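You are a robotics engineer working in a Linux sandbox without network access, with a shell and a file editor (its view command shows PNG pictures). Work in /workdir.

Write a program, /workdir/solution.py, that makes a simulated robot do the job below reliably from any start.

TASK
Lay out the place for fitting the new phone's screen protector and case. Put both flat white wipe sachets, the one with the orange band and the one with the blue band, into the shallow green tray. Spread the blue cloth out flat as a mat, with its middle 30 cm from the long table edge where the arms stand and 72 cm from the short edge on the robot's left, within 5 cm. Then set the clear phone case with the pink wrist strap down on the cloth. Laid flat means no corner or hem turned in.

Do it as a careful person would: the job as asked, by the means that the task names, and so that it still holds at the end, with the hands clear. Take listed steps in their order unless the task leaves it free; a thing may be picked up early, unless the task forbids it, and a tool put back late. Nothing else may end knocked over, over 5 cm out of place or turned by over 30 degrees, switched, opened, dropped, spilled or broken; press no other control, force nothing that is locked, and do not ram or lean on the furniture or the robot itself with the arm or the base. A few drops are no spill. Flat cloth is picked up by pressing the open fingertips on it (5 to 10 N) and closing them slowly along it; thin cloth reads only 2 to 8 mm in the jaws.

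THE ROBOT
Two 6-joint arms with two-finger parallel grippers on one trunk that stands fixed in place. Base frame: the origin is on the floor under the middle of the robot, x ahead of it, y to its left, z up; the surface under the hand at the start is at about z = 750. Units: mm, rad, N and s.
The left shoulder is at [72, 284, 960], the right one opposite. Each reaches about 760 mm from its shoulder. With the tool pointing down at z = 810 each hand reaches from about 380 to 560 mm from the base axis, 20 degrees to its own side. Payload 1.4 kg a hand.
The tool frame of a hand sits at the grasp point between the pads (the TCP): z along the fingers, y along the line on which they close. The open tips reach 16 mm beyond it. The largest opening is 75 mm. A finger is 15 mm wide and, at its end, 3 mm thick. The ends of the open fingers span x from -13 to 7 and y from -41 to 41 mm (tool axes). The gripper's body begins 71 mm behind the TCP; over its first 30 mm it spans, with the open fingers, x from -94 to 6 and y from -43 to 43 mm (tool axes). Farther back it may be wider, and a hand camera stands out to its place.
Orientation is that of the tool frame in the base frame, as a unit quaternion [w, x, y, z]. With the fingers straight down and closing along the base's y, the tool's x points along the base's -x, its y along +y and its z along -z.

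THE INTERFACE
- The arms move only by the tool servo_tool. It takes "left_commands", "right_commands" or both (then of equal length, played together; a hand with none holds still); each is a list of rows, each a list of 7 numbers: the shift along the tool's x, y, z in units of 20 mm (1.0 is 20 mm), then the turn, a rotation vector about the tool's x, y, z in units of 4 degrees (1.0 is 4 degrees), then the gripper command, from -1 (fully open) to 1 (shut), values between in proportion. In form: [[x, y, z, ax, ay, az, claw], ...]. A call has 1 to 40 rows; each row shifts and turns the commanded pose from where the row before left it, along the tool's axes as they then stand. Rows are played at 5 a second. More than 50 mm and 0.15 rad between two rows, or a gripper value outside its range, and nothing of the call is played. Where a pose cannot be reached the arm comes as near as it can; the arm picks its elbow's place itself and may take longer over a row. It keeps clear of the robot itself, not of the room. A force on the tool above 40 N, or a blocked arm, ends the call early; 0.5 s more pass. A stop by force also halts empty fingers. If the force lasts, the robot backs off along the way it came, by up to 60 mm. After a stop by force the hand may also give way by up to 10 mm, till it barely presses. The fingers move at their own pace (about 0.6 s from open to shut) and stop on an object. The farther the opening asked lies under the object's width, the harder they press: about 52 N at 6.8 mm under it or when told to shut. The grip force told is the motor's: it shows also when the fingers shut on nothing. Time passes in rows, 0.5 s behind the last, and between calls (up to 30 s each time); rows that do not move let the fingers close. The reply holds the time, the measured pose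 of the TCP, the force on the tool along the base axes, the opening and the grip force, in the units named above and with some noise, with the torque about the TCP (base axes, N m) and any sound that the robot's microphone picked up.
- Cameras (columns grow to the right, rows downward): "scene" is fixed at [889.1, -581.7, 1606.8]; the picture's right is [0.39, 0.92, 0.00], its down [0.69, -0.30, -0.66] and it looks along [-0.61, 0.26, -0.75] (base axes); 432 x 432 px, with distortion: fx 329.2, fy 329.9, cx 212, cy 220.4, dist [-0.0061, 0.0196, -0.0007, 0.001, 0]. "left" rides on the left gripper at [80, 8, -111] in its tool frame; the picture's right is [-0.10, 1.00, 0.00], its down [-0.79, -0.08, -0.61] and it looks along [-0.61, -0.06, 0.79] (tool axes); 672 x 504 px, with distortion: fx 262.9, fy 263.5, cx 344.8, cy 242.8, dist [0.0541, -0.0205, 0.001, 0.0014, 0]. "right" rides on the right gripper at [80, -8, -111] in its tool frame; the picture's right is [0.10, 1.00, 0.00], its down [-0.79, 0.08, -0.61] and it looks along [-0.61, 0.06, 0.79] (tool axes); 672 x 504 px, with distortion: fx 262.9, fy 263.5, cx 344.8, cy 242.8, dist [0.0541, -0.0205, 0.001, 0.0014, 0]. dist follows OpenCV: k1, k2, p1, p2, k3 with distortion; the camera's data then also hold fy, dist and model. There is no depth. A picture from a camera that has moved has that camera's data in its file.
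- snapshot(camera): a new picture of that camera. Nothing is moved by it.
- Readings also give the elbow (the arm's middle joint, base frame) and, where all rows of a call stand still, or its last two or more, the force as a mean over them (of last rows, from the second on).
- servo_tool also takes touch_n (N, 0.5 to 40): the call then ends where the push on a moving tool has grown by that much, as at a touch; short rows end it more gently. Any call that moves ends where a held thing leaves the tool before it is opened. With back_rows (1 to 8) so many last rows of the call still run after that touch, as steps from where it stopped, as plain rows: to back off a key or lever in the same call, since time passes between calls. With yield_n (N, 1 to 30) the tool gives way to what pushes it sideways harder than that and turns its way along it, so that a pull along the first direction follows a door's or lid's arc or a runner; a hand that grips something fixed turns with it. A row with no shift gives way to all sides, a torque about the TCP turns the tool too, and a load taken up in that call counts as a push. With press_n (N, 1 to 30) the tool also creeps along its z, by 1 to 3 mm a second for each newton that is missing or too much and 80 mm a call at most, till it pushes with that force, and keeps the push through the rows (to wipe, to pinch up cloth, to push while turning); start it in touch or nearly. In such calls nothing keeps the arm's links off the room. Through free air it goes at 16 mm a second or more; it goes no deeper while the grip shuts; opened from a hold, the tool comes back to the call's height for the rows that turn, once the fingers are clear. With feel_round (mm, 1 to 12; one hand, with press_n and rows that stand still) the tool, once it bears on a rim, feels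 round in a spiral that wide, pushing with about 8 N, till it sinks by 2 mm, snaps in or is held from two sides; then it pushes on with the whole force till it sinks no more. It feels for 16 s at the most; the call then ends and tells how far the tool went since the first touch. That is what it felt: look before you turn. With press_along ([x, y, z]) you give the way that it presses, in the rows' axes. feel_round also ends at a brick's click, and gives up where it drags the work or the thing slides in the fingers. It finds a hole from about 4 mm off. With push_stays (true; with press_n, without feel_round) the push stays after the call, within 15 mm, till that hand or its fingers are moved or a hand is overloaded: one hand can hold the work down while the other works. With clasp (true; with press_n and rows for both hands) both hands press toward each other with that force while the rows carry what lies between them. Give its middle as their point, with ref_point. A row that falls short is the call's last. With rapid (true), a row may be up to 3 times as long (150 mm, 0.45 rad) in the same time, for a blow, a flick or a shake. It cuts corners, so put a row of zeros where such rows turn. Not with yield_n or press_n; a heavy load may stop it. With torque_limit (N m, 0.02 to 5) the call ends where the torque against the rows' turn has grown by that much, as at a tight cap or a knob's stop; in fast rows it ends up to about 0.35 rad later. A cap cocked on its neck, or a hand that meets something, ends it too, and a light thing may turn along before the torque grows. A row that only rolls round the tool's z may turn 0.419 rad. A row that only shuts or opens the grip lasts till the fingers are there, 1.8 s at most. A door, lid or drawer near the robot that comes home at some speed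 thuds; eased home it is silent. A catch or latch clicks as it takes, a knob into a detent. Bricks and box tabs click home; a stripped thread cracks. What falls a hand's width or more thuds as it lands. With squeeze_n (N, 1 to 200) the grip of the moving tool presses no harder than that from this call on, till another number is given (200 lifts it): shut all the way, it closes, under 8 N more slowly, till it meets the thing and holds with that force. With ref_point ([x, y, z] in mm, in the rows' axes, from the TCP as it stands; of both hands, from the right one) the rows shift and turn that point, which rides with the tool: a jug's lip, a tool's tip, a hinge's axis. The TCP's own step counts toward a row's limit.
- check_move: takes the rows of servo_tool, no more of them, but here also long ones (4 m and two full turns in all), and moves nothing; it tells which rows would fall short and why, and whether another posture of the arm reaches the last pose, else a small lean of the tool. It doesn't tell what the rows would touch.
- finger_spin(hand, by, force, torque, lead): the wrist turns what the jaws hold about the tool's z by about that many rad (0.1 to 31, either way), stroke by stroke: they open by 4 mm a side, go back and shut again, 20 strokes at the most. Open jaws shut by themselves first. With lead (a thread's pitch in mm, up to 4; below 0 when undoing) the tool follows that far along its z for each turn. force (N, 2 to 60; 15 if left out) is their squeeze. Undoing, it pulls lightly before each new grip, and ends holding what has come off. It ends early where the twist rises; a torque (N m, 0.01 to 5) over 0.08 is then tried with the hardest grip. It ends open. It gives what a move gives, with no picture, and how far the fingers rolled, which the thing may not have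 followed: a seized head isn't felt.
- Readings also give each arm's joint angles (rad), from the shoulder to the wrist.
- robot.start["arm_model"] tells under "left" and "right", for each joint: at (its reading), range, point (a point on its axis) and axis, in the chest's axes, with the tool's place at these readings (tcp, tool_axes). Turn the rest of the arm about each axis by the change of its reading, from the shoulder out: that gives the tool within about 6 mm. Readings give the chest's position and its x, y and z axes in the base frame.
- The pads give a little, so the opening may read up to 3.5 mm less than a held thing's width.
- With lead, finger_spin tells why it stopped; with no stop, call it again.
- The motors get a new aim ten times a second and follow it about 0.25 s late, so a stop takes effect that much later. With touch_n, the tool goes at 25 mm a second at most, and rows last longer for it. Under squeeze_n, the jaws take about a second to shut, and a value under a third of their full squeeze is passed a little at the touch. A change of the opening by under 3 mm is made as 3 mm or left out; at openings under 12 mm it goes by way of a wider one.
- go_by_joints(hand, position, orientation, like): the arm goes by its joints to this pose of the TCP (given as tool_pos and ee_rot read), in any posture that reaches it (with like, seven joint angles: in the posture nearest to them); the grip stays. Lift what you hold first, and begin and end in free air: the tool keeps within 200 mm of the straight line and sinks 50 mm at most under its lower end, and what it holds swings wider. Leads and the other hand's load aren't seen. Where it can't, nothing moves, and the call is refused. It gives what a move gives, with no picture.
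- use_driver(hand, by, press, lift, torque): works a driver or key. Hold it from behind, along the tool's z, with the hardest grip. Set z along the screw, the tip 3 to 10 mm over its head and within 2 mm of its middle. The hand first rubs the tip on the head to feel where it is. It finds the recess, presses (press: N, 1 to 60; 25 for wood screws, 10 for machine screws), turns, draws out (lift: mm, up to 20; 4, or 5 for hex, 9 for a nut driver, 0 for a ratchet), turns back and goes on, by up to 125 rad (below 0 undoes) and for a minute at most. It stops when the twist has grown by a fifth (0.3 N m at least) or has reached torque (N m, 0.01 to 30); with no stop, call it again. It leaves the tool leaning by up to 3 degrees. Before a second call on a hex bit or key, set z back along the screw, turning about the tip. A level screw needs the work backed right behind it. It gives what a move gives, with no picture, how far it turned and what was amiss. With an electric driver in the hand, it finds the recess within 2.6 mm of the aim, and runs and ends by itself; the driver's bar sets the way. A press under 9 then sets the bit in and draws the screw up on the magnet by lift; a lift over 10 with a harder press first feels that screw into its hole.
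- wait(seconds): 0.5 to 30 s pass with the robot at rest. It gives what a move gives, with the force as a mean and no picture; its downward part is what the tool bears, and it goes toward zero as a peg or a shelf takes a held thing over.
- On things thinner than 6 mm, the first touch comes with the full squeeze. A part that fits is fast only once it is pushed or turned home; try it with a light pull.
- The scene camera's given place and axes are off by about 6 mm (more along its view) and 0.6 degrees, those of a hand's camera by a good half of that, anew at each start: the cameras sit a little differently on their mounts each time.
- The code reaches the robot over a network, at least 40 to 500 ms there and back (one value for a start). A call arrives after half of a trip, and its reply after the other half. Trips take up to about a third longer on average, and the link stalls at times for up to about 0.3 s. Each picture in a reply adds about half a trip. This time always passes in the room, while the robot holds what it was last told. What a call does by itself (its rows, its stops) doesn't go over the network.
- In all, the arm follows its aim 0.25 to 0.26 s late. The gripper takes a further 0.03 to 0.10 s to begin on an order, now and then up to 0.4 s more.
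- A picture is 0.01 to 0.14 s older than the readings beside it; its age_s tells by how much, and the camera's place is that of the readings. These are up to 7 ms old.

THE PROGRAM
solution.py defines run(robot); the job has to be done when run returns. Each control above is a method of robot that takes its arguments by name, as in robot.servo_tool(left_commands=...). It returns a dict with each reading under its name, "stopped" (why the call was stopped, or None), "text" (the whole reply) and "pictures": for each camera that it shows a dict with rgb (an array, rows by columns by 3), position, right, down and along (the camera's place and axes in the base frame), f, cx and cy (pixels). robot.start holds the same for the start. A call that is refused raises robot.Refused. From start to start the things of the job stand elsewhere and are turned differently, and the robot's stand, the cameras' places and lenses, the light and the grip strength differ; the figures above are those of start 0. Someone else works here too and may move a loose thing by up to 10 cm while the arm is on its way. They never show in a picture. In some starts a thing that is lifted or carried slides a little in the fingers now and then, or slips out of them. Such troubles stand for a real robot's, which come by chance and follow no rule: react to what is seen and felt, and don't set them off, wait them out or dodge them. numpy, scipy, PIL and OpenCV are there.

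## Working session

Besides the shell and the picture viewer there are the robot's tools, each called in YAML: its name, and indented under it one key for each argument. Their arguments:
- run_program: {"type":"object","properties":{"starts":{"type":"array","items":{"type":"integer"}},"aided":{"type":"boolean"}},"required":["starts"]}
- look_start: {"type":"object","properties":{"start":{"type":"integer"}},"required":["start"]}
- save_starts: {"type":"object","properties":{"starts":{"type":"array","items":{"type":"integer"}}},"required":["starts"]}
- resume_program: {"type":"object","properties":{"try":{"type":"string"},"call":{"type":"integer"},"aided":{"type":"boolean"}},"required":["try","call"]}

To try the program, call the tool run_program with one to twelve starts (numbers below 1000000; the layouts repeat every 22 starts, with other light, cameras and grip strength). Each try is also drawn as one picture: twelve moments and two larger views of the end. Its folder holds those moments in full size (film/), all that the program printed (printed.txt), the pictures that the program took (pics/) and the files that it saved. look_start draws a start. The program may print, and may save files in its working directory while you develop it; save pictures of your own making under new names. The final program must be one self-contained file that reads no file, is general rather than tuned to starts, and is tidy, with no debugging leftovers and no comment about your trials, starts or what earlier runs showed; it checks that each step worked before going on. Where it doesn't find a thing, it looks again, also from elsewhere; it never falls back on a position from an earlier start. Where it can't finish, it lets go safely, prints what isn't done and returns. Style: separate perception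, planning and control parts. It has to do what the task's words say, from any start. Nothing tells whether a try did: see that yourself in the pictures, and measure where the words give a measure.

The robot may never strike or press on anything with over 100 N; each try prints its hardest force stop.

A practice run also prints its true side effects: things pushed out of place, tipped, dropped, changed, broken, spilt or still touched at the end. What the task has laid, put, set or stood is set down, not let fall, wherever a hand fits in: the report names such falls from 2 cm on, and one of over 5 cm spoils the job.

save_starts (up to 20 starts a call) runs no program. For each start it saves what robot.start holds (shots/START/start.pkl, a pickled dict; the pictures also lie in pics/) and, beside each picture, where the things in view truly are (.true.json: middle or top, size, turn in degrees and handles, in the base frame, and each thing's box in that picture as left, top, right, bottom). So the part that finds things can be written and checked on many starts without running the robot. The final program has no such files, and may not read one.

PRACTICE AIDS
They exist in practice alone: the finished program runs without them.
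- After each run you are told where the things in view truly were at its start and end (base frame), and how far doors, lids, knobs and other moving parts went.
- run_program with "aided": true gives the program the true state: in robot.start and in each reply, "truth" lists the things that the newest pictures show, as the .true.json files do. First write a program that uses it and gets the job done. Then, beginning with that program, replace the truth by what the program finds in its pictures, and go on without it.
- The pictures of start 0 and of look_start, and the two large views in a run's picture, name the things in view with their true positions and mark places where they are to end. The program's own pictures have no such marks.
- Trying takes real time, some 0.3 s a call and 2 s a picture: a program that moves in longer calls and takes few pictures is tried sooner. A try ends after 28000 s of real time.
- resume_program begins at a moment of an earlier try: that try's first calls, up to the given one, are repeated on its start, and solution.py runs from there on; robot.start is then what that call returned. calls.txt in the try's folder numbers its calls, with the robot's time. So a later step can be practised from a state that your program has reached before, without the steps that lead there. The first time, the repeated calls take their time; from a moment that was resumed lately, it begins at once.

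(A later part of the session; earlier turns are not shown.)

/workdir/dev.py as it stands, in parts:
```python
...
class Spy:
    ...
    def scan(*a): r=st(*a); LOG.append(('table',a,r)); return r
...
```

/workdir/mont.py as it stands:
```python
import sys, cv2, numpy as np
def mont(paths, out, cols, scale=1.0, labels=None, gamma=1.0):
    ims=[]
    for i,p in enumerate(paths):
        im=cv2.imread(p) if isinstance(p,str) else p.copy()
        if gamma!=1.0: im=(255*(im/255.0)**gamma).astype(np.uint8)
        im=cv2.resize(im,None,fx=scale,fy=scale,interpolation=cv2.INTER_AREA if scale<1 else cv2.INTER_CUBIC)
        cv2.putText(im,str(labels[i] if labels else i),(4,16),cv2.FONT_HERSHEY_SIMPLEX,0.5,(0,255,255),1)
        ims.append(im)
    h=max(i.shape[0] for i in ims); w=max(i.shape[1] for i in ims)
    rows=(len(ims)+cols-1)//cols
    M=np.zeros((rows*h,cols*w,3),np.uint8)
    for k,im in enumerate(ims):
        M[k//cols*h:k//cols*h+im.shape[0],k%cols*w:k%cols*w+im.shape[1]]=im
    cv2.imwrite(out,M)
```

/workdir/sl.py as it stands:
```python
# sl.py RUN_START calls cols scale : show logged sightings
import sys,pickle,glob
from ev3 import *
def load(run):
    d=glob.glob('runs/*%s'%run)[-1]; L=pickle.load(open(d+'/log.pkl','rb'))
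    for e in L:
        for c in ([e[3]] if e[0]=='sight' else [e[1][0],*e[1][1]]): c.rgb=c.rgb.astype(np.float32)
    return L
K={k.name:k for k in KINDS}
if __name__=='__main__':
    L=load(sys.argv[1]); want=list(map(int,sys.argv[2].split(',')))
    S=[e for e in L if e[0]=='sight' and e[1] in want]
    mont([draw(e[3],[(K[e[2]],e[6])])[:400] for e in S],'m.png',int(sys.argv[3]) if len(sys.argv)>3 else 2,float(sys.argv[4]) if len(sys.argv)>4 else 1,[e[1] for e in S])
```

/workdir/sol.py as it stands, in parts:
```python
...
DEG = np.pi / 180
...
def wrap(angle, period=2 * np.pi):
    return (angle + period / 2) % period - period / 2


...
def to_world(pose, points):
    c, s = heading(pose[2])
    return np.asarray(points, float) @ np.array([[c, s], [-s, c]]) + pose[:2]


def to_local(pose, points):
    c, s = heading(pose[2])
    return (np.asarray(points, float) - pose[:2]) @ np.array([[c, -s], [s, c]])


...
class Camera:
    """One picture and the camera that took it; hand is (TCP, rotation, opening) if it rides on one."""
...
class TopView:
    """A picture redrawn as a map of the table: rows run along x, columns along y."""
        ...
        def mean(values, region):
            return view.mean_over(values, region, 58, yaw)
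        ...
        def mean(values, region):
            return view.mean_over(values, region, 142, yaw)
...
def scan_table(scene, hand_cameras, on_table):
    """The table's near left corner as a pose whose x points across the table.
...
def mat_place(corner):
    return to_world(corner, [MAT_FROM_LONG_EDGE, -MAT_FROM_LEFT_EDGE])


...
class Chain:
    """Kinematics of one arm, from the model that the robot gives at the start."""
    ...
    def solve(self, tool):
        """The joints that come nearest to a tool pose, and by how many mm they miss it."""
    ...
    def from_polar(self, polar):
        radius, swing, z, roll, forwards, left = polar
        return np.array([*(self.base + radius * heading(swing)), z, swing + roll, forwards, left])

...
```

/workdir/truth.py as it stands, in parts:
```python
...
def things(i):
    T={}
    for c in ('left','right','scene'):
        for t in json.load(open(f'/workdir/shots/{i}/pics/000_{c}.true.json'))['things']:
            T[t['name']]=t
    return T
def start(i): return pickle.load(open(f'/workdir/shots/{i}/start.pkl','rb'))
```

View /workdir/runs/017_start5/film.png

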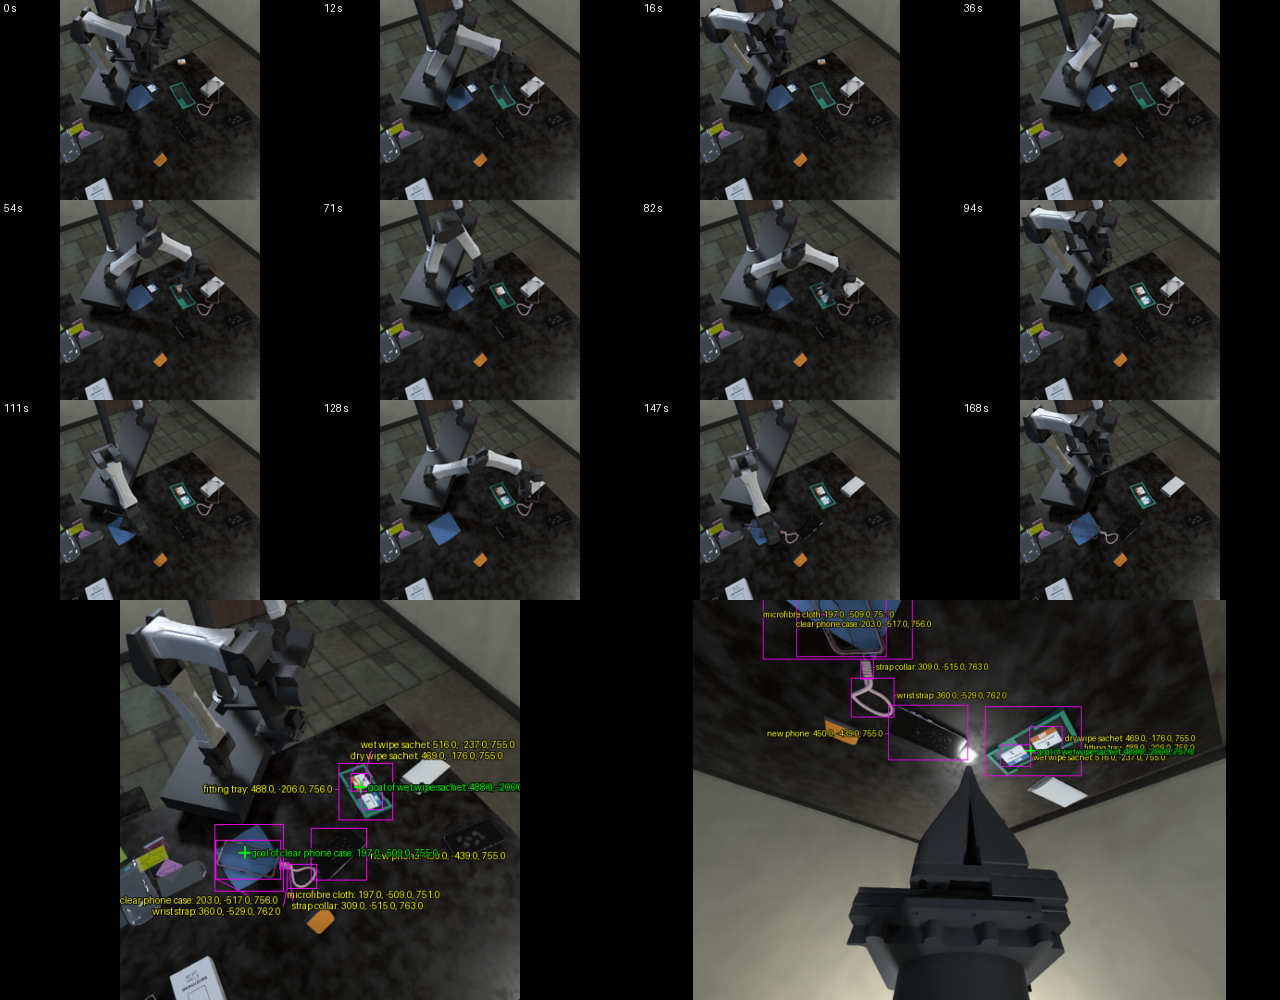

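```bash
cd /workdir && ls runs/017_start5/film runs/017_start5/pics | tr '\n' ' '; python3 - <<'EOF'
import glob
from mont import *
d='runs/017_start5/'
f=sorted(glob.glob(d+'film/*'))
p=sorted(glob.glob(d+'pics/*.png'))
import os
sel=[x for x in p if int(os.path.basename(x)[:3]) in (88,91,99,106)]
mont(sel,'m.png',2,1,[os.path.basename(x) for x in sel],gamma=.7)
EOF
grep -v '^ *[0-9]* [lr] ' runs/017_start18/out.txt | cut -c1-200 | sed -n 1,70p
```

```text
runs/017_start5/film: 00_0s.png 01_12s.png 02_16s.png 03_36s.png 04_54s.png 05_71s.png 06_82s.png 07_94s.png 08_111s.png 09_128s.png 10_147s.png 11_168s.png  runs/017_start5/pics: 000_left.json 000_left.png 000_right.json 000_right.png 000_scene.json 000_scene.png 004_scene.json 004_scene.png 006_right.json 006_right.png 009_right.json 009_right.png 011_scene.json 011_scene.png 012_scene.json 012_scene.png 016_right.json 016_right.png 020_right.json 020_right.png 027_right.json 027_right.png 031_right.json 031_right.png 043_right.json 043_right.png 051_right.json 051_right.png 055_right.json 055_right.png 059_right.json 059_right.png 070_right.json 070_right.png 080_right.json 080_right.png 083_scene.json 083_scene.png 086_right.json 086_right.png 089_right.json 089_right.png 102_scene.json 102_scene.png 107_right.json 107_right.png 110_right.json 110_right.png 120_right.json 120_right.png 128_right.json 128_right.png 131_right.json 131_right.png 133_scene.json 133_scene.png 135_right.json 135_right.png     find tray (398 170 5)
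  5  see tray (404 167 7) e[-0.2 -5.1 -2.9] 1.00/1.00 guess (398 170 5)
  7  see tray (400 165 8) e[ 0.2 -2.8 -2. ] 0.54/0.58 guess (398 170 5)
    find tray (398 170 5)
    survey {'orange band': '(259 280 60)', 'e blue band': '(289 109 60)', 'tray': '(402 166 5)', 'cloth': '(340 -95 0)', 'case': '(565 337 -130)'} corner (194 553 -0) mat [ 491.3 -168.2] shift [ 3.7 -
    chose left (259 280 h0 y60 p0.0 s0.0) (398 203 h4 y5 p0.0 s0.0)
 13  see orange band (269 272 67) e[ 3.5 -4.1 -2. ] 1.00/1.00 guess (259 280 60)
    chose left (269 272 h0 y67 p0.0 s0.0) (398 203 h4 y5 p0.0 s0.0)
 16  see orange band (269 270 67) e[ 3.4 -3.9 -0.4] 1.00/1.00 guess (269 272 67)
 25  see tray (403 167 7) e[ 2.3 -4.2  1.6] 0.79/0.83 guess (402 166 5)
 32  see tray (403 172 7) e[ 0.6 -4.7 -4. ] 0.99/1.00 guess (403 167 7)
 32  see orange band (398 209 6) e[ 0.9 -5.3 -7.3] 1.00/1.00 guess (398 210 7)
    chose left (289 109 h0 y-30 p0.0 s0.0) (407 134 h4 y7 p0.0 s0.0)
 35  see e blue band (296 114 64) e[-0.5 -5.4 -3.8] 1.00/1.00 guess (289 109 60)
 39  see e blue band (296 114 64) e[-0.7 -5.4 -2.3] 1.00/1.00 guess (296 114 64)
 48  see tray (402 172 8) e[ 0.7 -4.5 -1.7] 0.80/0.80 guess (403 172 7)
 55  see tray (403 174 8) e[ 0.6 -4.5 -4.6] 0.97/0.97 guess (402 172 8)
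 55  see orange band (399 211 6) e[ 0.7 -5.3 -8.1] 1.00/1.00 guess (398 211 6)
 55  see e blue band (410 140 98) e[ 1.5 -4.6 -5. ] 0.97/1.00 guess (409 136 98)
    chose right (358 -29 h0 y30 p0.0 s0.0) (431 -89 h0 y30 p0.0 s0.0) (491 -168 h0 y30 p0.0 s0.0)
 60  see cloth (356 -95 8) e[ -0.9   0.9 -13.5] 0.66/0.69 guess (359 -30 3)
    chose right (355 -95 h0 y30 p0.0 s0.0) (424 -123 h0 y30 p0.0 s0.0) (491 -168 h0 y30 p0.0 s0.0)
 63  see cloth (354 -98 9) e[  0.6  -0.4 -11.9] 0.74/0.80 guess (356 -95 8)
 67  see cloth (351 -99 9) e[ 0.8 -0.2 -9.6] 0.71/0.76 guess (354 -98 9)
    chose right (491 -96 h0 y0 p0.0 s0.0) (492 -132 h0 y0 p0.0 s0.0) (491 -168 h0 y0 p0.0 s0.0)
 81  see cloth (488 -154 11) e[ 2.7  4.9 -5.8] 0.89/0.89 guess (492 -96 9)
    chose right (487 -153 h0 y30 p0.0 s0.0) (489 -161 h0 y30 p0.0 s0.0) (491 -168 h0 y30 p0.0 s0.0)
 84  see cloth (494 -163 12) e[  2.9  -0.3 -12.9] 0.76/0.84 guess (488 -154 11)
 89  see cloth (491 -167 13) e[ 0.5  0.2 -9.5] 0.69/0.75 guess (494 -163 12)
    chose right (491 -166 h0 y30 p0.0 s0.0) (491 -167 h0 y30 p0.0 s0.0) (491 -168 h0 y30 p0.0 s0.0)
 93  see cloth (492 -167 13) e[  1.2   0.2 -10.7] 0.70/0.78 guess (491 -167 13)
    chose right (487 -104 h0 y0 p0.0 s0.0) (490 -136 h0 y0 p0.0 s0.0) (491 -168 h0 y0 p0.0 s0.0)
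106  see cloth (482 -155 8) e[ 3.1  4.7 -4.6] 0.89/0.89 guess (487 -105 3)
    chose right (481 -155 h0 y0 p0.0 s0.0) (486 -161 h0 y0 p0.0 s0.0) (491 -168 h0 y0 p0.0 s0.0)
109  see cloth (479 -162 9) e[  1.1   4.9 -10.1] 0.74/0.74 guess (482 -155 8)
113  see cloth (480 -160 8) e[ 5.   4.5 -8. ] 0.75/0.75 guess (479 -162 9)
    chose right (490 -105 h0 y0 p0.0 s0.0) (491 -137 h0 y0 p0.0 s0.0) (491 -168 h0 y0 p0.0 s0.0)
124  see cloth (486 -161 9) e[ 3.3  4.9 -3.6] 0.89/0.89 guess (490 -105 8)
    chose right (486 -160 h0 y-30 p0.0 s0.0) (488 -164 h0 y-30 p0.0 s0.0) (491 -168 h0 y-30 p0.0 s0.0)
127  see cloth (484 -162 10) e[ 3.2  4.7 -5.4] 0.76/0.79 guess (486 -161 9)
131  see cloth (485 -164 10) e[ 3.1  4.4 -3.9] 0.78/0.80 guess (484 -162 10)
!!! SETBACK 137 the cloth does not come to its place
Setback: the cloth does not come to its place
    chose right (493 -111 h0 y0 p0.0 s0.0) (493 -140 h0 y0 p0.0 s0.0) (491 -168 h0 y0 p0.0 s0.0)
142  see cloth (489 -165 10) e[ 3.4  5.1 -3.9] 0.89/0.89 guess (494 -112 7)
    chose right (489 -164 h0 y30 p15.0 s0.0) (490 -166 h0 y30 p15.0 s0.0) (491 -168 h0 y30 p15.0 s0.0)
145  see cloth (492 -173 10) e[  4.4   2.3 -11.4] 0.78/0.78 guess (489 -165 10)
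149  see cloth (492 -178 11) e[ 2.6  1.6 -9.5] 0.69/0.74 guess (492 -173 10)
    chose right (491 -177 h0 y60 p0.0 s0.0) (491 -173 h0 y60 p0.0 s0.0) (491 -168 h0 y60 p0.0 s0.0)
154  see cloth (501 -175 12) e[  3.4  -1.  -13.8] 0.82/0.86 guess (492 -178 11)
157  see cloth (499 -177 13) e[ 1.7 -0.5 -9. ] 0.69/0.74 guess (501 -175 12)
    chose right (474 -103 h0 y30 p0.0 s0.0) (484 -135 h0 y30 p0.0 s0.0) (491 -168 h0 y30 p0.0 s0.0)
170  see cloth (475 -169 8) e[ -0.4   2.2 -14.3] 0.70/0.72 guess (475 -103 4)
    chose right (475 -168 h0 y30 p15.0 s0.0) (483 -168 h0 y30 p15.0 s0.0) (491 -168 h0 y30 p15.0 s0.0)
173  see cloth (472 -166 8) e[  5.    1.6 -13.4] 0.79/0.81 guess (475 -169 8)
177  see cloth (470 -169 10) e[ 2.5  1.7 -9.7] 0.70/0.75 guess (472 -166 8)
    chose right (488 -108 h0 y0 p0.0 s0.0) (491 -138 h0 y0 p0.0 s0.0) (491 -168 h0 y0 p0.0 s0.0)
188  see cloth (484 -159 12) e[ 2.3  4.4 -6.7] 0.84/0.84 guess (489 -108 8)
    chose right (484 -158 h0 y0 p15.0 s0.0) (487 -163 h0 y0 p15.0 s0.0) (491 -168 h0 y0 p15.0 s0.0)
191  see cloth (480 -140 9) e[ 16.    6.8 -12. ] 0.78/0.82 guess (484 -159 12)
    chose right (479 -139 h0 y0 p15.0 s0.0) (481 -169 h0 y0 p15.0 s0.0) (482 -199 h0 y0 p15.0 s0.0)
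195  see cloth (483 -153 11) e[ 7.5  6.8 -3.6] 0.76/0.76 guess (480 -140 9)
    chose right (483 -153 h0 y0 p15.0 s0.0) (487 -160 h0 y0 p15.0 s0.0) (491 -168 h0 y0 p15.0 s0.0)
198  see cloth (483 -154 10) e[ 8.8  6.5 -5.7] 0.75/0.76 guess (483 -153 11)
    chose right (490 -105 h0 y0 p0.0 s0.0) (492 -137 h0 y0 p0.0 s0.0) (491 -168 h0 y0 p0.0 s0.0)
210  see cloth (483 -171 15) e[ 2.8  6.1 -3.9] 0.89/0.89 guess (491 -105 13)
    chose right (482 -171 h0 y-30 p15.0 s0.0) (487 -169 h0 y-30 p15.0 s0.0) (491 -168 h0 y-30 p15.0 s0.0)
213  see cloth (483 -172 14) e[ 3.5  5.2 -5.6] 0.82/0.82 guess (483 -171 15)
217  see cloth (484 -172 14) e[ 3.4  4.5 -4.4] 0.75/0.75 guess (483 -172 14)
!!! SETBACK 223 the cloth does not come to its placeTraceback (most recent call last):
  File "<stdin>", line 8, in <module>
  File "/workdir/mont.py", line 10, in mont
    h=max(i.shape[0] for i in ims); w=max(i.shape[1] for i in ims)
ValueError: max() iterable argument is empty
```

View /workdir/m.png

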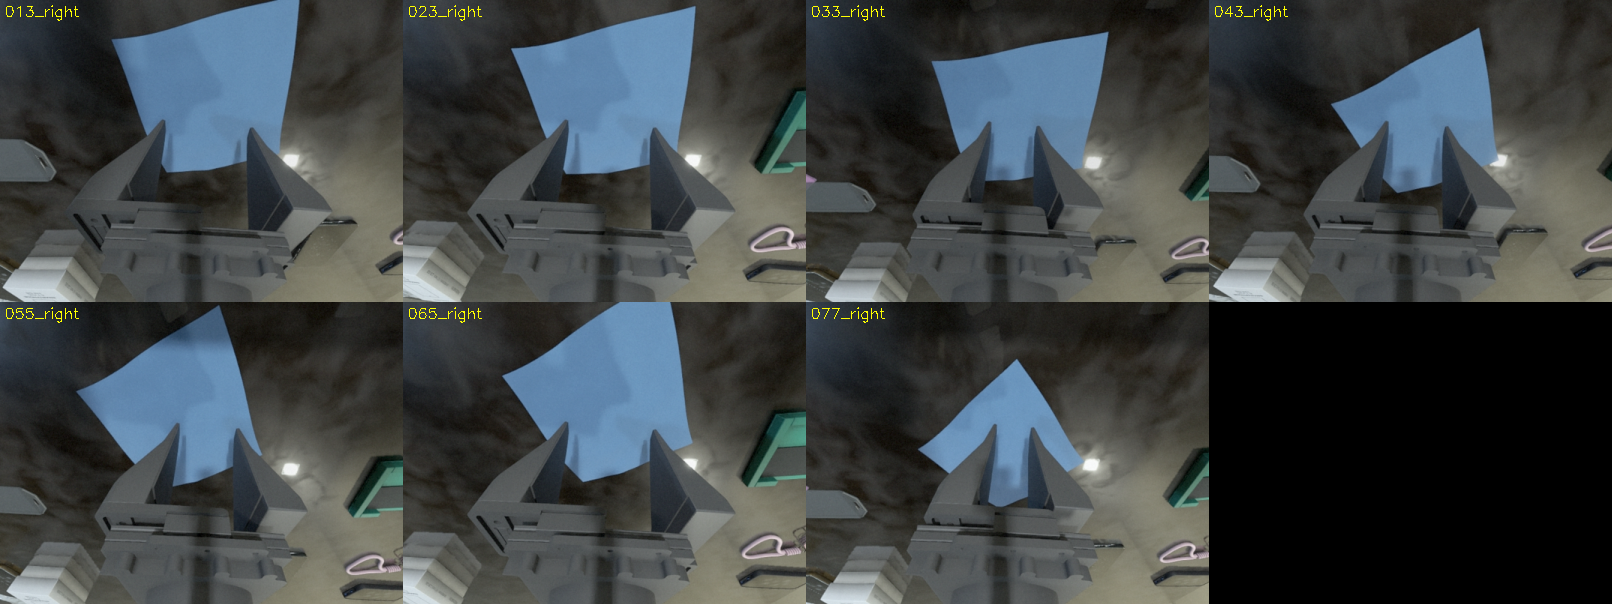

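```bash
cd /workdir && python3 sl.py 017_start5 88,91,99,106 2 1; cat ev3.py mont.py | head -70
```

```text
import sys,time
from sol import *; from truth import *; from mont import mont
np.set_printoptions(precision=1,suppress=True,linewidth=170)
def handcam(s,h,p=None):
    w,x,y,z=s[h+'_ee_rot']; return Camera(p or s['pictures'][h],(np.array(s[h+'_tool_pos']),Rotation.from_quat([x,y,z,w]).as_matrix(),s[h+'_width']))
def draw(cam,sightings):
    im=(255*(cam.rgb[...,::-1]/255)**.7).astype(np.uint8).copy()
    v,u=np.mgrid[0:504:6,0:672:6]; rays=np.stack([(u-cam.centre[0])/cam.focal[0],(v-cam.centre[1])/cam.focal[1],np.ones(u.shape)],-1)@cam.axes.T
    P=cam.position+rays*250
    for p in cam.project(P[~cam.sees(P,True)]): cv2.circle(im,tuple(int(a) for a in p),1,(0,0,255),-1)
    for k,f in sightings:
        if f is None: continue
        c=cam.corrected(f.error)
        for p in c.project(place_outline(k,f.pose,c)[0]): cv2.circle(im,tuple(int(a) for a in p),1,(0,255,255),-1)
    return im
NAMES={WET.name:'wet wipe sachet',DRY.name:'dry wipe sachet','tray':'fitting tray','cloth':'microfibre cloth','case':'clear phone case'}
if __name__=='__main__':
  ims=[]
  for i in map(int,sys.argv[1].split(',')):
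    s=start(i); T=things(i); cam=handcam(s,'left'); S=[]
    for k in (WET,DRY,TRAY,CLOTH,CASE):
        t=T[NAMES[k.name]]; g=np.array([*t['centre'][:2],t.get('yaw',T['clear middle patch']['yaw'])*DEG]); t0=time.time()
        f=measure(cam,k,g,np.zeros(3),(.05,.05,10)); S.append((k,f))
        if f: print(i,k.name[-11:],'d',(f.pose-g)*[1,1,57],'e',f.error*[57,57,1],'sd',np.sqrt(np.diag(f.covariance))*[57,57,1],'%.2f/%.2f %.1fs'%(f.found,f.in_view,time.time()-t0))
    ims.append(draw(cam,S))
  mont(ims,'m.png',2)
import sys, cv2, numpy as np
def mont(paths, out, cols, scale=1.0, labels=None, gamma=1.0):
    ims=[]
    for i,p in enumerate(paths):
        im=cv2.imread(p) if isinstance(p,str) else p.copy()
        if gamma!=1.0: im=(255*(im/255.0)**gamma).astype(np.uint8)
        im=cv2.resize(im,None,fx=scale,fy=scale,interpolation=cv2.INTER_AREA if scale<1 else cv2.INTER_CUBIC)
        cv2.putText(im,str(labels[i] if labels else i),(4,16),cv2.FONT_HERSHEY_SIMPLEX,0.5,(0,255,255),1)
        ims.append(im)
    h=max(i.shape[0] for i in ims); w=max(i.shape[1] for i in ims)
    rows=(len(ims)+cols-1)//cols
    M=np.zeros((rows*h,cols*w,3),np.uint8)
    for k,im in enumerate(ims):
        M[k//cols*h:k//cols*h+im.shape[0],k%cols*w:k%cols*w+im.shape[1]]=im
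    cv2.imwrite(out,M)
```

View /workdir/m.png

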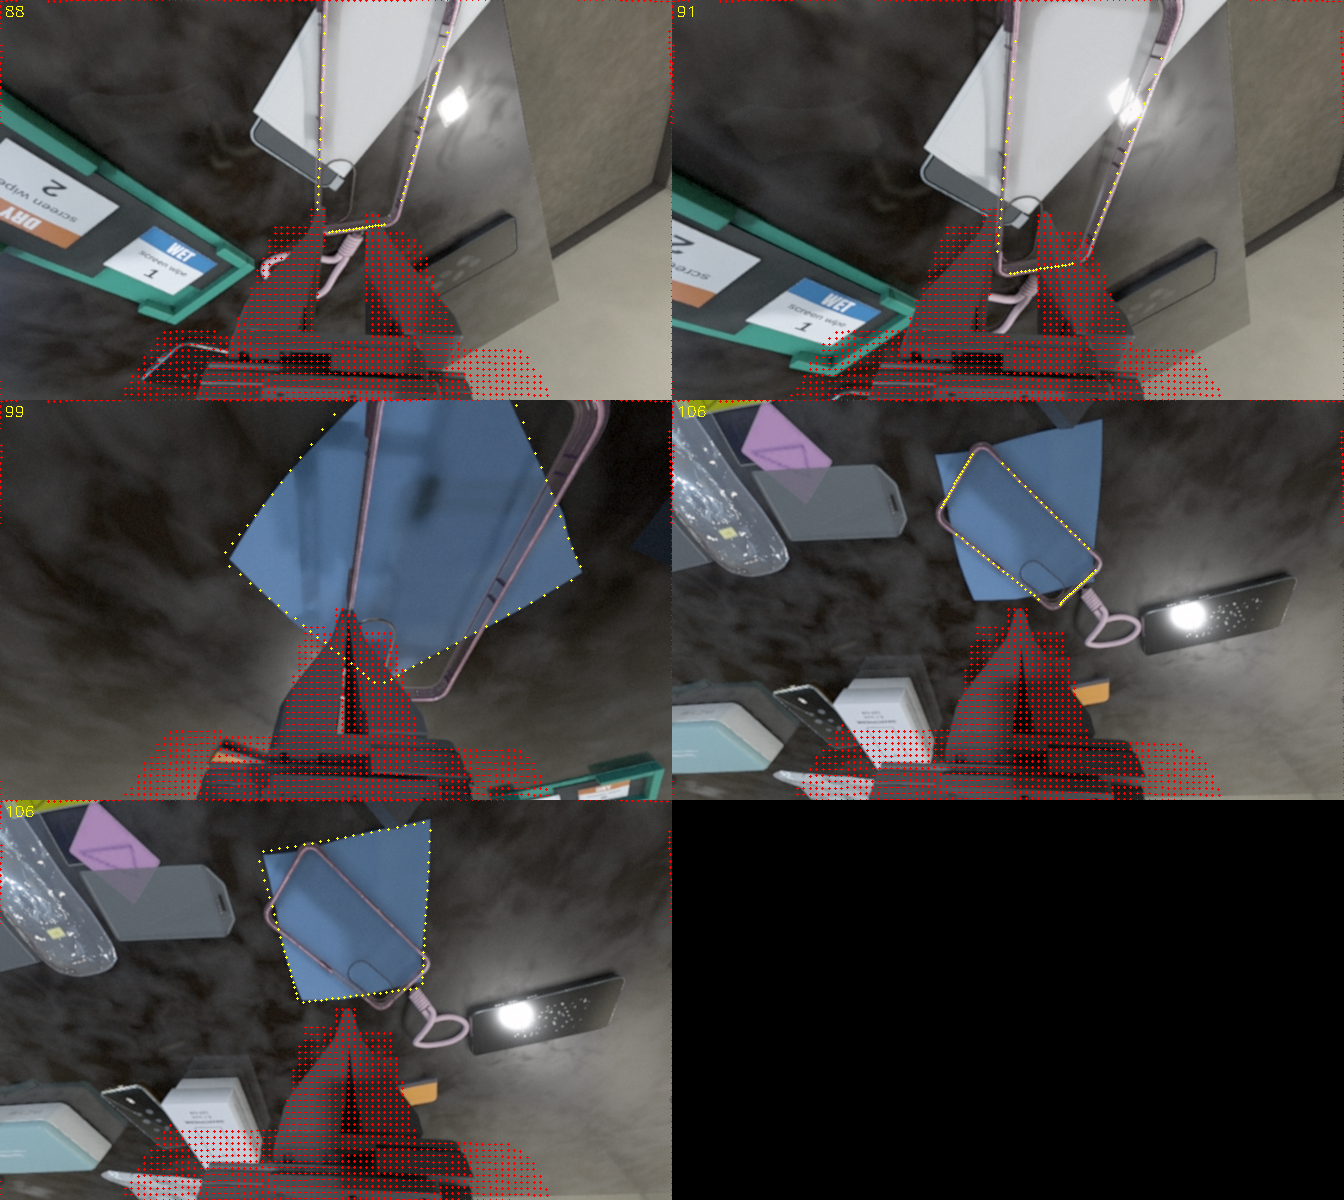

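```bash
cd /workdir && cat truth.py; python3 - <<'EOF'
from sol import *; from truth import *
import json,glob
for i in range(22):
    T={}
    for j in (i,i+22,i+44,i+66): T.update(things(j))
    p=T['clear middle patch']; yaw=(p['yaw']+90)*DEG
    corner=np.array([*(np.array(p['top'][:2])-to_world(np.array([0,0,yaw]),[300,-720])),yaw])
    def f(n):
        if n not in T: return '-'
        t=T[n]; q=to_local(corner,t['centre'][:2]); return '(%4d %4d %4d)'%(q[0],q[1],wrap(t.get('yaw',0)*DEG-yaw)/DEG)
    print('%2d'%i,'rob %s %3d'%(to_local(corner,[0,0]).round(),-yaw/DEG),*[n[:5]+f(n) for n in ('fitting tray','new phone','clear phone case','wrist strap','microfibre cloth')])
print(T['new phone']['size'], sorted(T))
EOF
```

```text
import json, pickle, numpy as np
def things(i):
    T={}
    for c in ('left','right','scene'):
        for t in json.load(open(f'/workdir/shots/{i}/pics/000_{c}.true.json'))['things']:
            T[t['name']]=t
    return T
def start(i): return pickle.load(open(f'/workdir/shots/{i}/start.pkl','rb'))
 0 rob [-150. -500.]  45 fitti( 203 -196 -171) new p( 482 -424  -90) clear( 372 -116 -133) wrist( 442 -246   45) micro( 153 -552   45)
 1 rob [-150. -500.]   0 fitti( 201 -265   -9) new p( 482 -424  -90) clear( 372 -116 -133) wrist( 443 -247    0) micro( 154 -552    0)
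 2 rob [-200. -550.]   0 fitti( 166  -89  -17) new p( 482 -424  -90) clear( 372 -116 -133) wrist( 443 -247    0) micro( 154 -552    0)
 3 rob [-200. -500.]   0 fitti( 127  -84 -121) new p( 482 -424  -90) clear( 372 -116 -133) wrist( 443 -247    0) micro( 154 -552    0)
 4 rob [-150. -550.]  45 fitti( 161 -151   93) new p( 482 -424  -90) clear( 372 -116 -133) wrist( 442 -247   45) micro( 153 -552   45)
 5 rob [-200. -500.]  45 fitti( 290 -300  -97) new p( 482 -424  -90) clear( 372 -116 -133) wrist( 442 -247   45) micro( 153 -552   45)
 6 rob [-200. -500.]   0 fitti( 145 -138 -116) new p( 482 -424  -90) clear( 372 -116 -133) wrist( 443 -247    0) micro( 154 -552    0)
 7 rob [-250. -550.]  45 fitti( 152 -265  176) new p( 482 -424  -90) clear( 372 -116 -133) wrist( 442 -247   45) micro( 153 -552   45)
 8 rob [-200. -550.]   0 fitti( 151 -144   96) new p( 482 -424  -90) clear( 372 -116 -133) wrist( 443 -247    0) micro( 154 -552    0)
 9 rob [-150. -450.]  45 fitti( 191 -161  175) new p( 482 -424  -90) clear( 372 -116 -133) wrist( 442 -246   45) micro( 153 -552   45)
10 rob [-200. -450.]   0 fitti( 186 -194  168) new p( 482 -424  -90) clear( 372 -116 -133) wrist( 443 -247    0) micro( 154 -552    0)
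11 rob [-150. -550.]   0 fitti( 204 -193 -170) new p( 482 -424  -90) clear( 372 -116 -133) wrist( 443 -247    0) micro( 154 -552    0)
12 rob [-200. -500.]   0 fitti( 249 -324  101) new p( 482 -424  -90) clear( 372 -116 -133) wrist( 443 -247    0) micro( 154 -552    0)
13 rob [-249. -500.]  45 fitti( 188 -196  161) new p( 482 -424  -90) clear( 372 -116 -133) wrist( 443 -246   45) micro( 154 -551   45)
14 rob [-200. -550.]   0 fitti( 173 -202   24) new p- clear( 372 -116 -133) wrist( 443 -247    0) micro( 154 -552    0)
15 rob [-200. -500.]   0 fitti( 149  -82   85) new p( 482 -424  -90) clear( 372 -116 -133) wrist( 443 -247    0) micro( 154 -552    0)
16 rob [-150. -500.]  45 fitti( 174 -237 -178) new p( 481 -423  -90) clear( 372 -116 -133) wrist( 442 -246   45) micro( 153 -552   45)
17 rob [-150. -550.]   0 fitti( 186 -287  -92) new p( 482 -424  -90) clear( 372 -116 -133) wrist( 443 -247    0) micro( 154 -552    0)
18 rob [-200. -450.]   0 fitti( 207 -288 -173) new p( 482 -424  -90) clear( 372 -116 -133) wrist( 443 -247    0) micro( 154 -552    0)
19 rob [-200. -500.]   0 fitti( 212 -152  176) new p( 482 -424  -90) clear( 372 -116 -133) wrist( 443 -247    0) micro( 154 -552    0)
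20 rob [-200. -500.]   0 fitti( 166 -185  -11) new p( 482 -424  -90) clear( 372 -116 -133) wrist( 443 -247    0) micro( 154 -552    0)
21 rob [-200. -451.]  45 fitti( 196 -213 -167) new p( 482 -424  -90) clear( 372 -116 -133) wrist( 442 -247   45) micro( 153 -552   45)
[76.0, 164.0, 10.0] ['backing film', 'card holder', 'clear middle patch', 'clear phone case', 'dry wipe sachet', 'felt squeegee', 'fitting tray', 'microfibre cloth', 'new phone', 'paper sleeve', 'screen protector', 'strap collar', 'wet wipe sachet', 'wrist strap']
```

```bash
cd /workdir && cat > tb.py <<'EOF'
# tb.py RUN_START... : show the table scan
import sys
from sl import *
def true_corner(i):
    p=things(i%22)['clear middle patch']; yaw=(p['yaw']+90)*DEG
    return np.array([*(np.array(p['top'][:2])-to_world(np.array([0,0,yaw]),[300,-720])),yaw])
def tview(cam,centre,yaw,corners):
    v=TopView(cam,centre,(500,620),3.0,yaw=yaw,past_plate=True)
    im=(255*(v.rgb[...,::-1]/255)**.6).astype(np.uint8).copy()
    for c,col in zip(corners,((0,255,0),(0,0,255))):
        for p in to_world(c,[[x,0] for x in range(0,800,40)]+[[0,-y] for y in range(0,1000,40)]):
            q=(to_local(v.frame,p)+v.half)/3; cv2.circle(im,(int(q[1]),int(q[0])),1,col,-1)
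    return im[::-1,::-1].copy()
if __name__=='__main__':
    ims=[]
    for r in sys.argv[1:]:
        e=[e for e in load(r) if e[0]=='table'][-1]; sc,hc,on=e[1]; tc=true_corner(int(r.split('start')[1]))
        c=scan_table(sc,hc,on); print(r,mat_place(c)-mat_place(tc))
        ims+=[tview(k,on.mean(0),tc[2],[tc,c]) for k in (sc,*hc)]
    mont(ims,'m.png',3,1.2)
EOF
python3 tb.py 017_start18 017_start5
```

```text
017_start18 [ -8.7 101.8]
017_start5 [-2.  -6.2]
```

View /workdir/m.png

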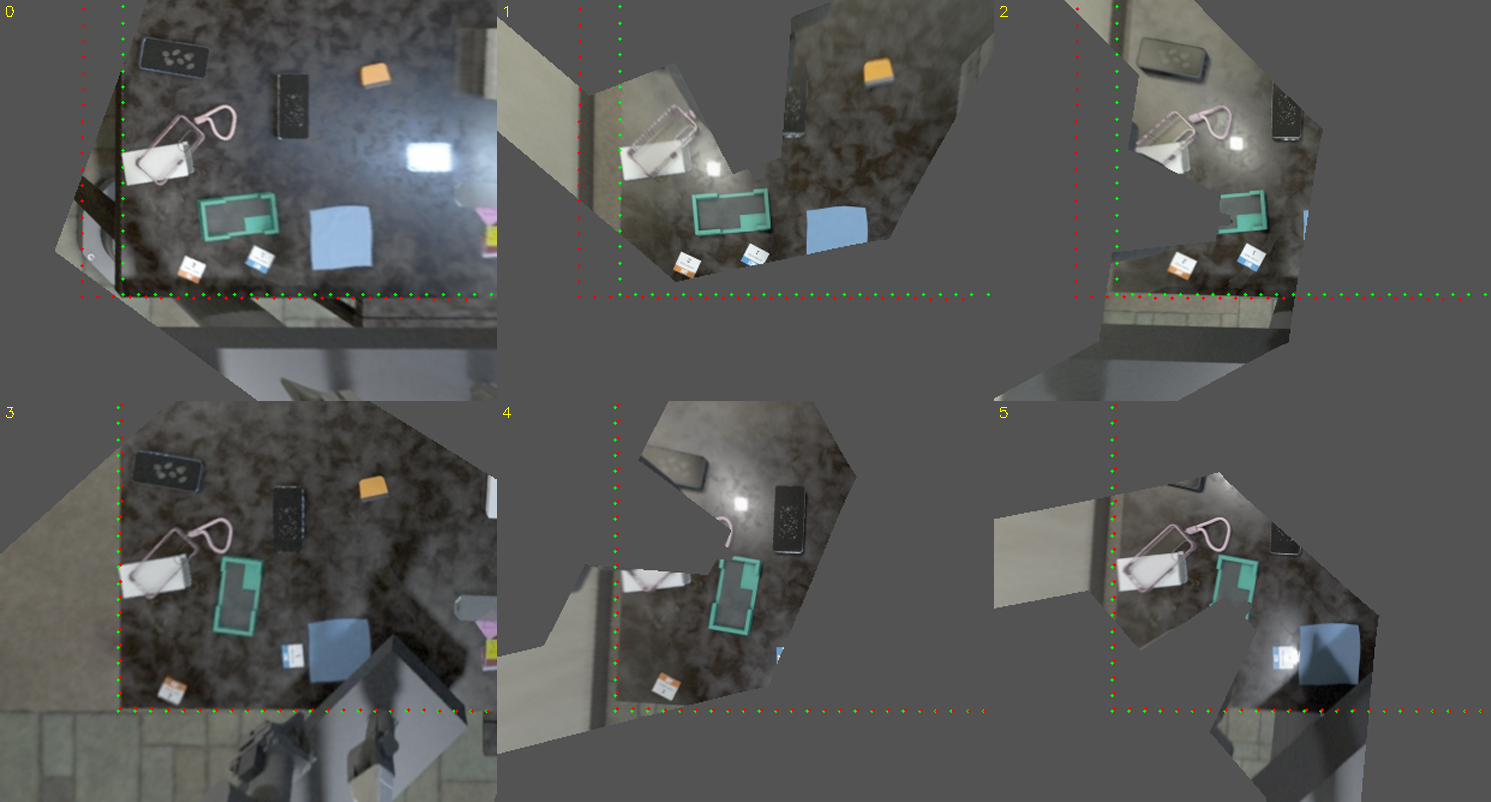

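```bash
cd /workdir && cat > ev5.py <<'EOF'
import sys,time
from tb import *
from multiprocessing import Pool
def one(i):
    s=start(i); T=things(i); 
    for j in (i%22,i%22+22,i%22+44): T={**things(j),**T}
    on=np.array([T[n]['centre'][:2] for n in ('fitting tray','microfibre cloth','clear phone case')])
    tc=true_corner(i); t=time.time(); c=scan_table(Camera(s['pictures']['scene']),[],on)
    return i,to_local(tc,c[:2]),(c[2]-tc[2])/DEG,mat_place(c)-mat_place(tc),time.time()-t
if __name__=='__main__':
    cv2.setNumThreads(1)
    R=Pool(2).map(one,range(102))
    d=np.array([np.linalg.norm(r[3]) for r in R]); print(np.percentile(d,[50,75,90]), R[0][4])
    for r in R:
        if np.linalg.norm(r[3])>33: print(r[0],r[0]%22,'corner',r[1].round(),'yaw %.1f'%r[2],'mat',r[3].round())
EOF
OMP_NUM_THREADS=1 python3 ev5.py; python3 - <<'EOF'
from sol import *; from truth import *
c=Chain(start(0),'left'); print(c.limits)
for lean in (0,.2,.35):
  for h in (105,140,170,220,260,300):
    ok=[r for r in range(140,720,10) if c.solve(c.from_polar([r,0,750+h,0,lean,0]))[1]<1]
    print(lean,h,ok and (ok[0],ok[-1]))
EOF
```

```text
[16.6 23.8 31.9] 1.3693633079528809
9 9 corner [117.  25.] yaw -1.2 mat [ 84. -58.]
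13 13 corner [97.  6.] yaw -0.5 mat [ 66. -62.]
18 18 corner [-11. 106.] yaw 0.0 mat [-11. 106.]
21 21 corner [21. 17.] yaw 0.8 mat [36. -6.]
53 9 corner [145.  12.] yaw -1.0 mat [ 98. -89.]
76 10 corner [ 32. -10.] yaw 0.2 mat [35. -9.]
89 1 corner [ 19. -15.] yaw 1.5 mat [37. -7.]
92 4 corner [ 32. -10.] yaw 1.7 mat [ 37. -39.]
97 9 corner [ -57. -119.] yaw 13.2 mat [ 49. -93.]
[[-2.58309  3.01942]
 [-1.53589  2.05949]
 [ 0.03491  3.05433]
 [-1.53589  1.53589]
 [ 0.03491  3.10669]
 [-2.05949  2.05949]]
0 105 (140, 470)
0 140 (140, 450)
0 170 (140, 430)
0 220 (140, 380)
0 260 (160, 290)
0 300 []
0.2 105 (140, 520)
0.2 140 (140, 510)
0.2 170 (140, 490)
0.2 220 (140, 460)
0.2 260 (140, 420)
0.2 300 (180, 340)
0.35 105 (140, 560)
0.35 140 (140, 550)
0.35 170 (140, 540)
0.35 220 (140, 510)
0.35 260 (140, 480)
0.35 300 (140, 440)
```

```bash
cd /workdir && cat > ev5.py <<'EOF'
import sys,time
from tb import *
from multiprocessing import Pool
def one(i):
    s=start(i); T=things(i); 
    for j in (i%22,i%22+22,i%22+44): T={**things(j),**T}
    on=np.array([T[n]['centre'][:2] for n in ('fitting tray','microfibre cloth','clear phone case')])
    tc=true_corner(i); cam=Camera(s['pictures']['scene']); c=scan_table(cam,[],on)
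    off=[]
    for k,p in zip((TRAY,CLOTH),on):
        q=k.scan(TopView(cam,p,200,2.0,k.height))[0][1]; off.append(q[:2]-p)
    return i,mat_place(c)-mat_place(tc),off[0],off[1],(c[2]-tc[2])/DEG,to_local(np.array([0,0,tc[2]]),mat_place(c)-mat_place(tc)-off[0])
if __name__=='__main__':
    cv2.setNumThreads(1)
    R=[r for r in Pool(2).map(one,range(102)) if r[0] not in (9,13,18,53,97)]
    for name,d in (('raw',[r[1] for r in R]),('tray',[r[1]-r[2] for r in R]),('cloth',[r[1]-r[3] for r in R])):
        n=np.linalg.norm(d,axis=1); print(name,np.percentile(n,[50,75,90,95,100]),[R[k][0] for k in np.argsort(-n)[:6]])
    print('bias table frame',np.mean([r[5] for r in R],0),np.std([r[5] for r in R],axis=0),'yaw',np.mean([r[4] for r in R]),np.std([r[4] for r in R]))
EOF
OMP_NUM_THREADS=1 python3 ev5.py
```

```text
raw [16.1 22.6 27.8 32.1 54. ] [92, 89, 21, 76, 29, 49]
tray [ 6.3 10.5 16.2 18.  66.8] [92, 28, 29, 61, 4, 17]
cloth [ 7.1 11.1 15.  16.6 64. ] [92, 61, 79, 4, 77, 49]
bias table frame [-0.1  0.1] [10.3  5. ] yaw 0.018041237113402102 0.6641087961658556
```

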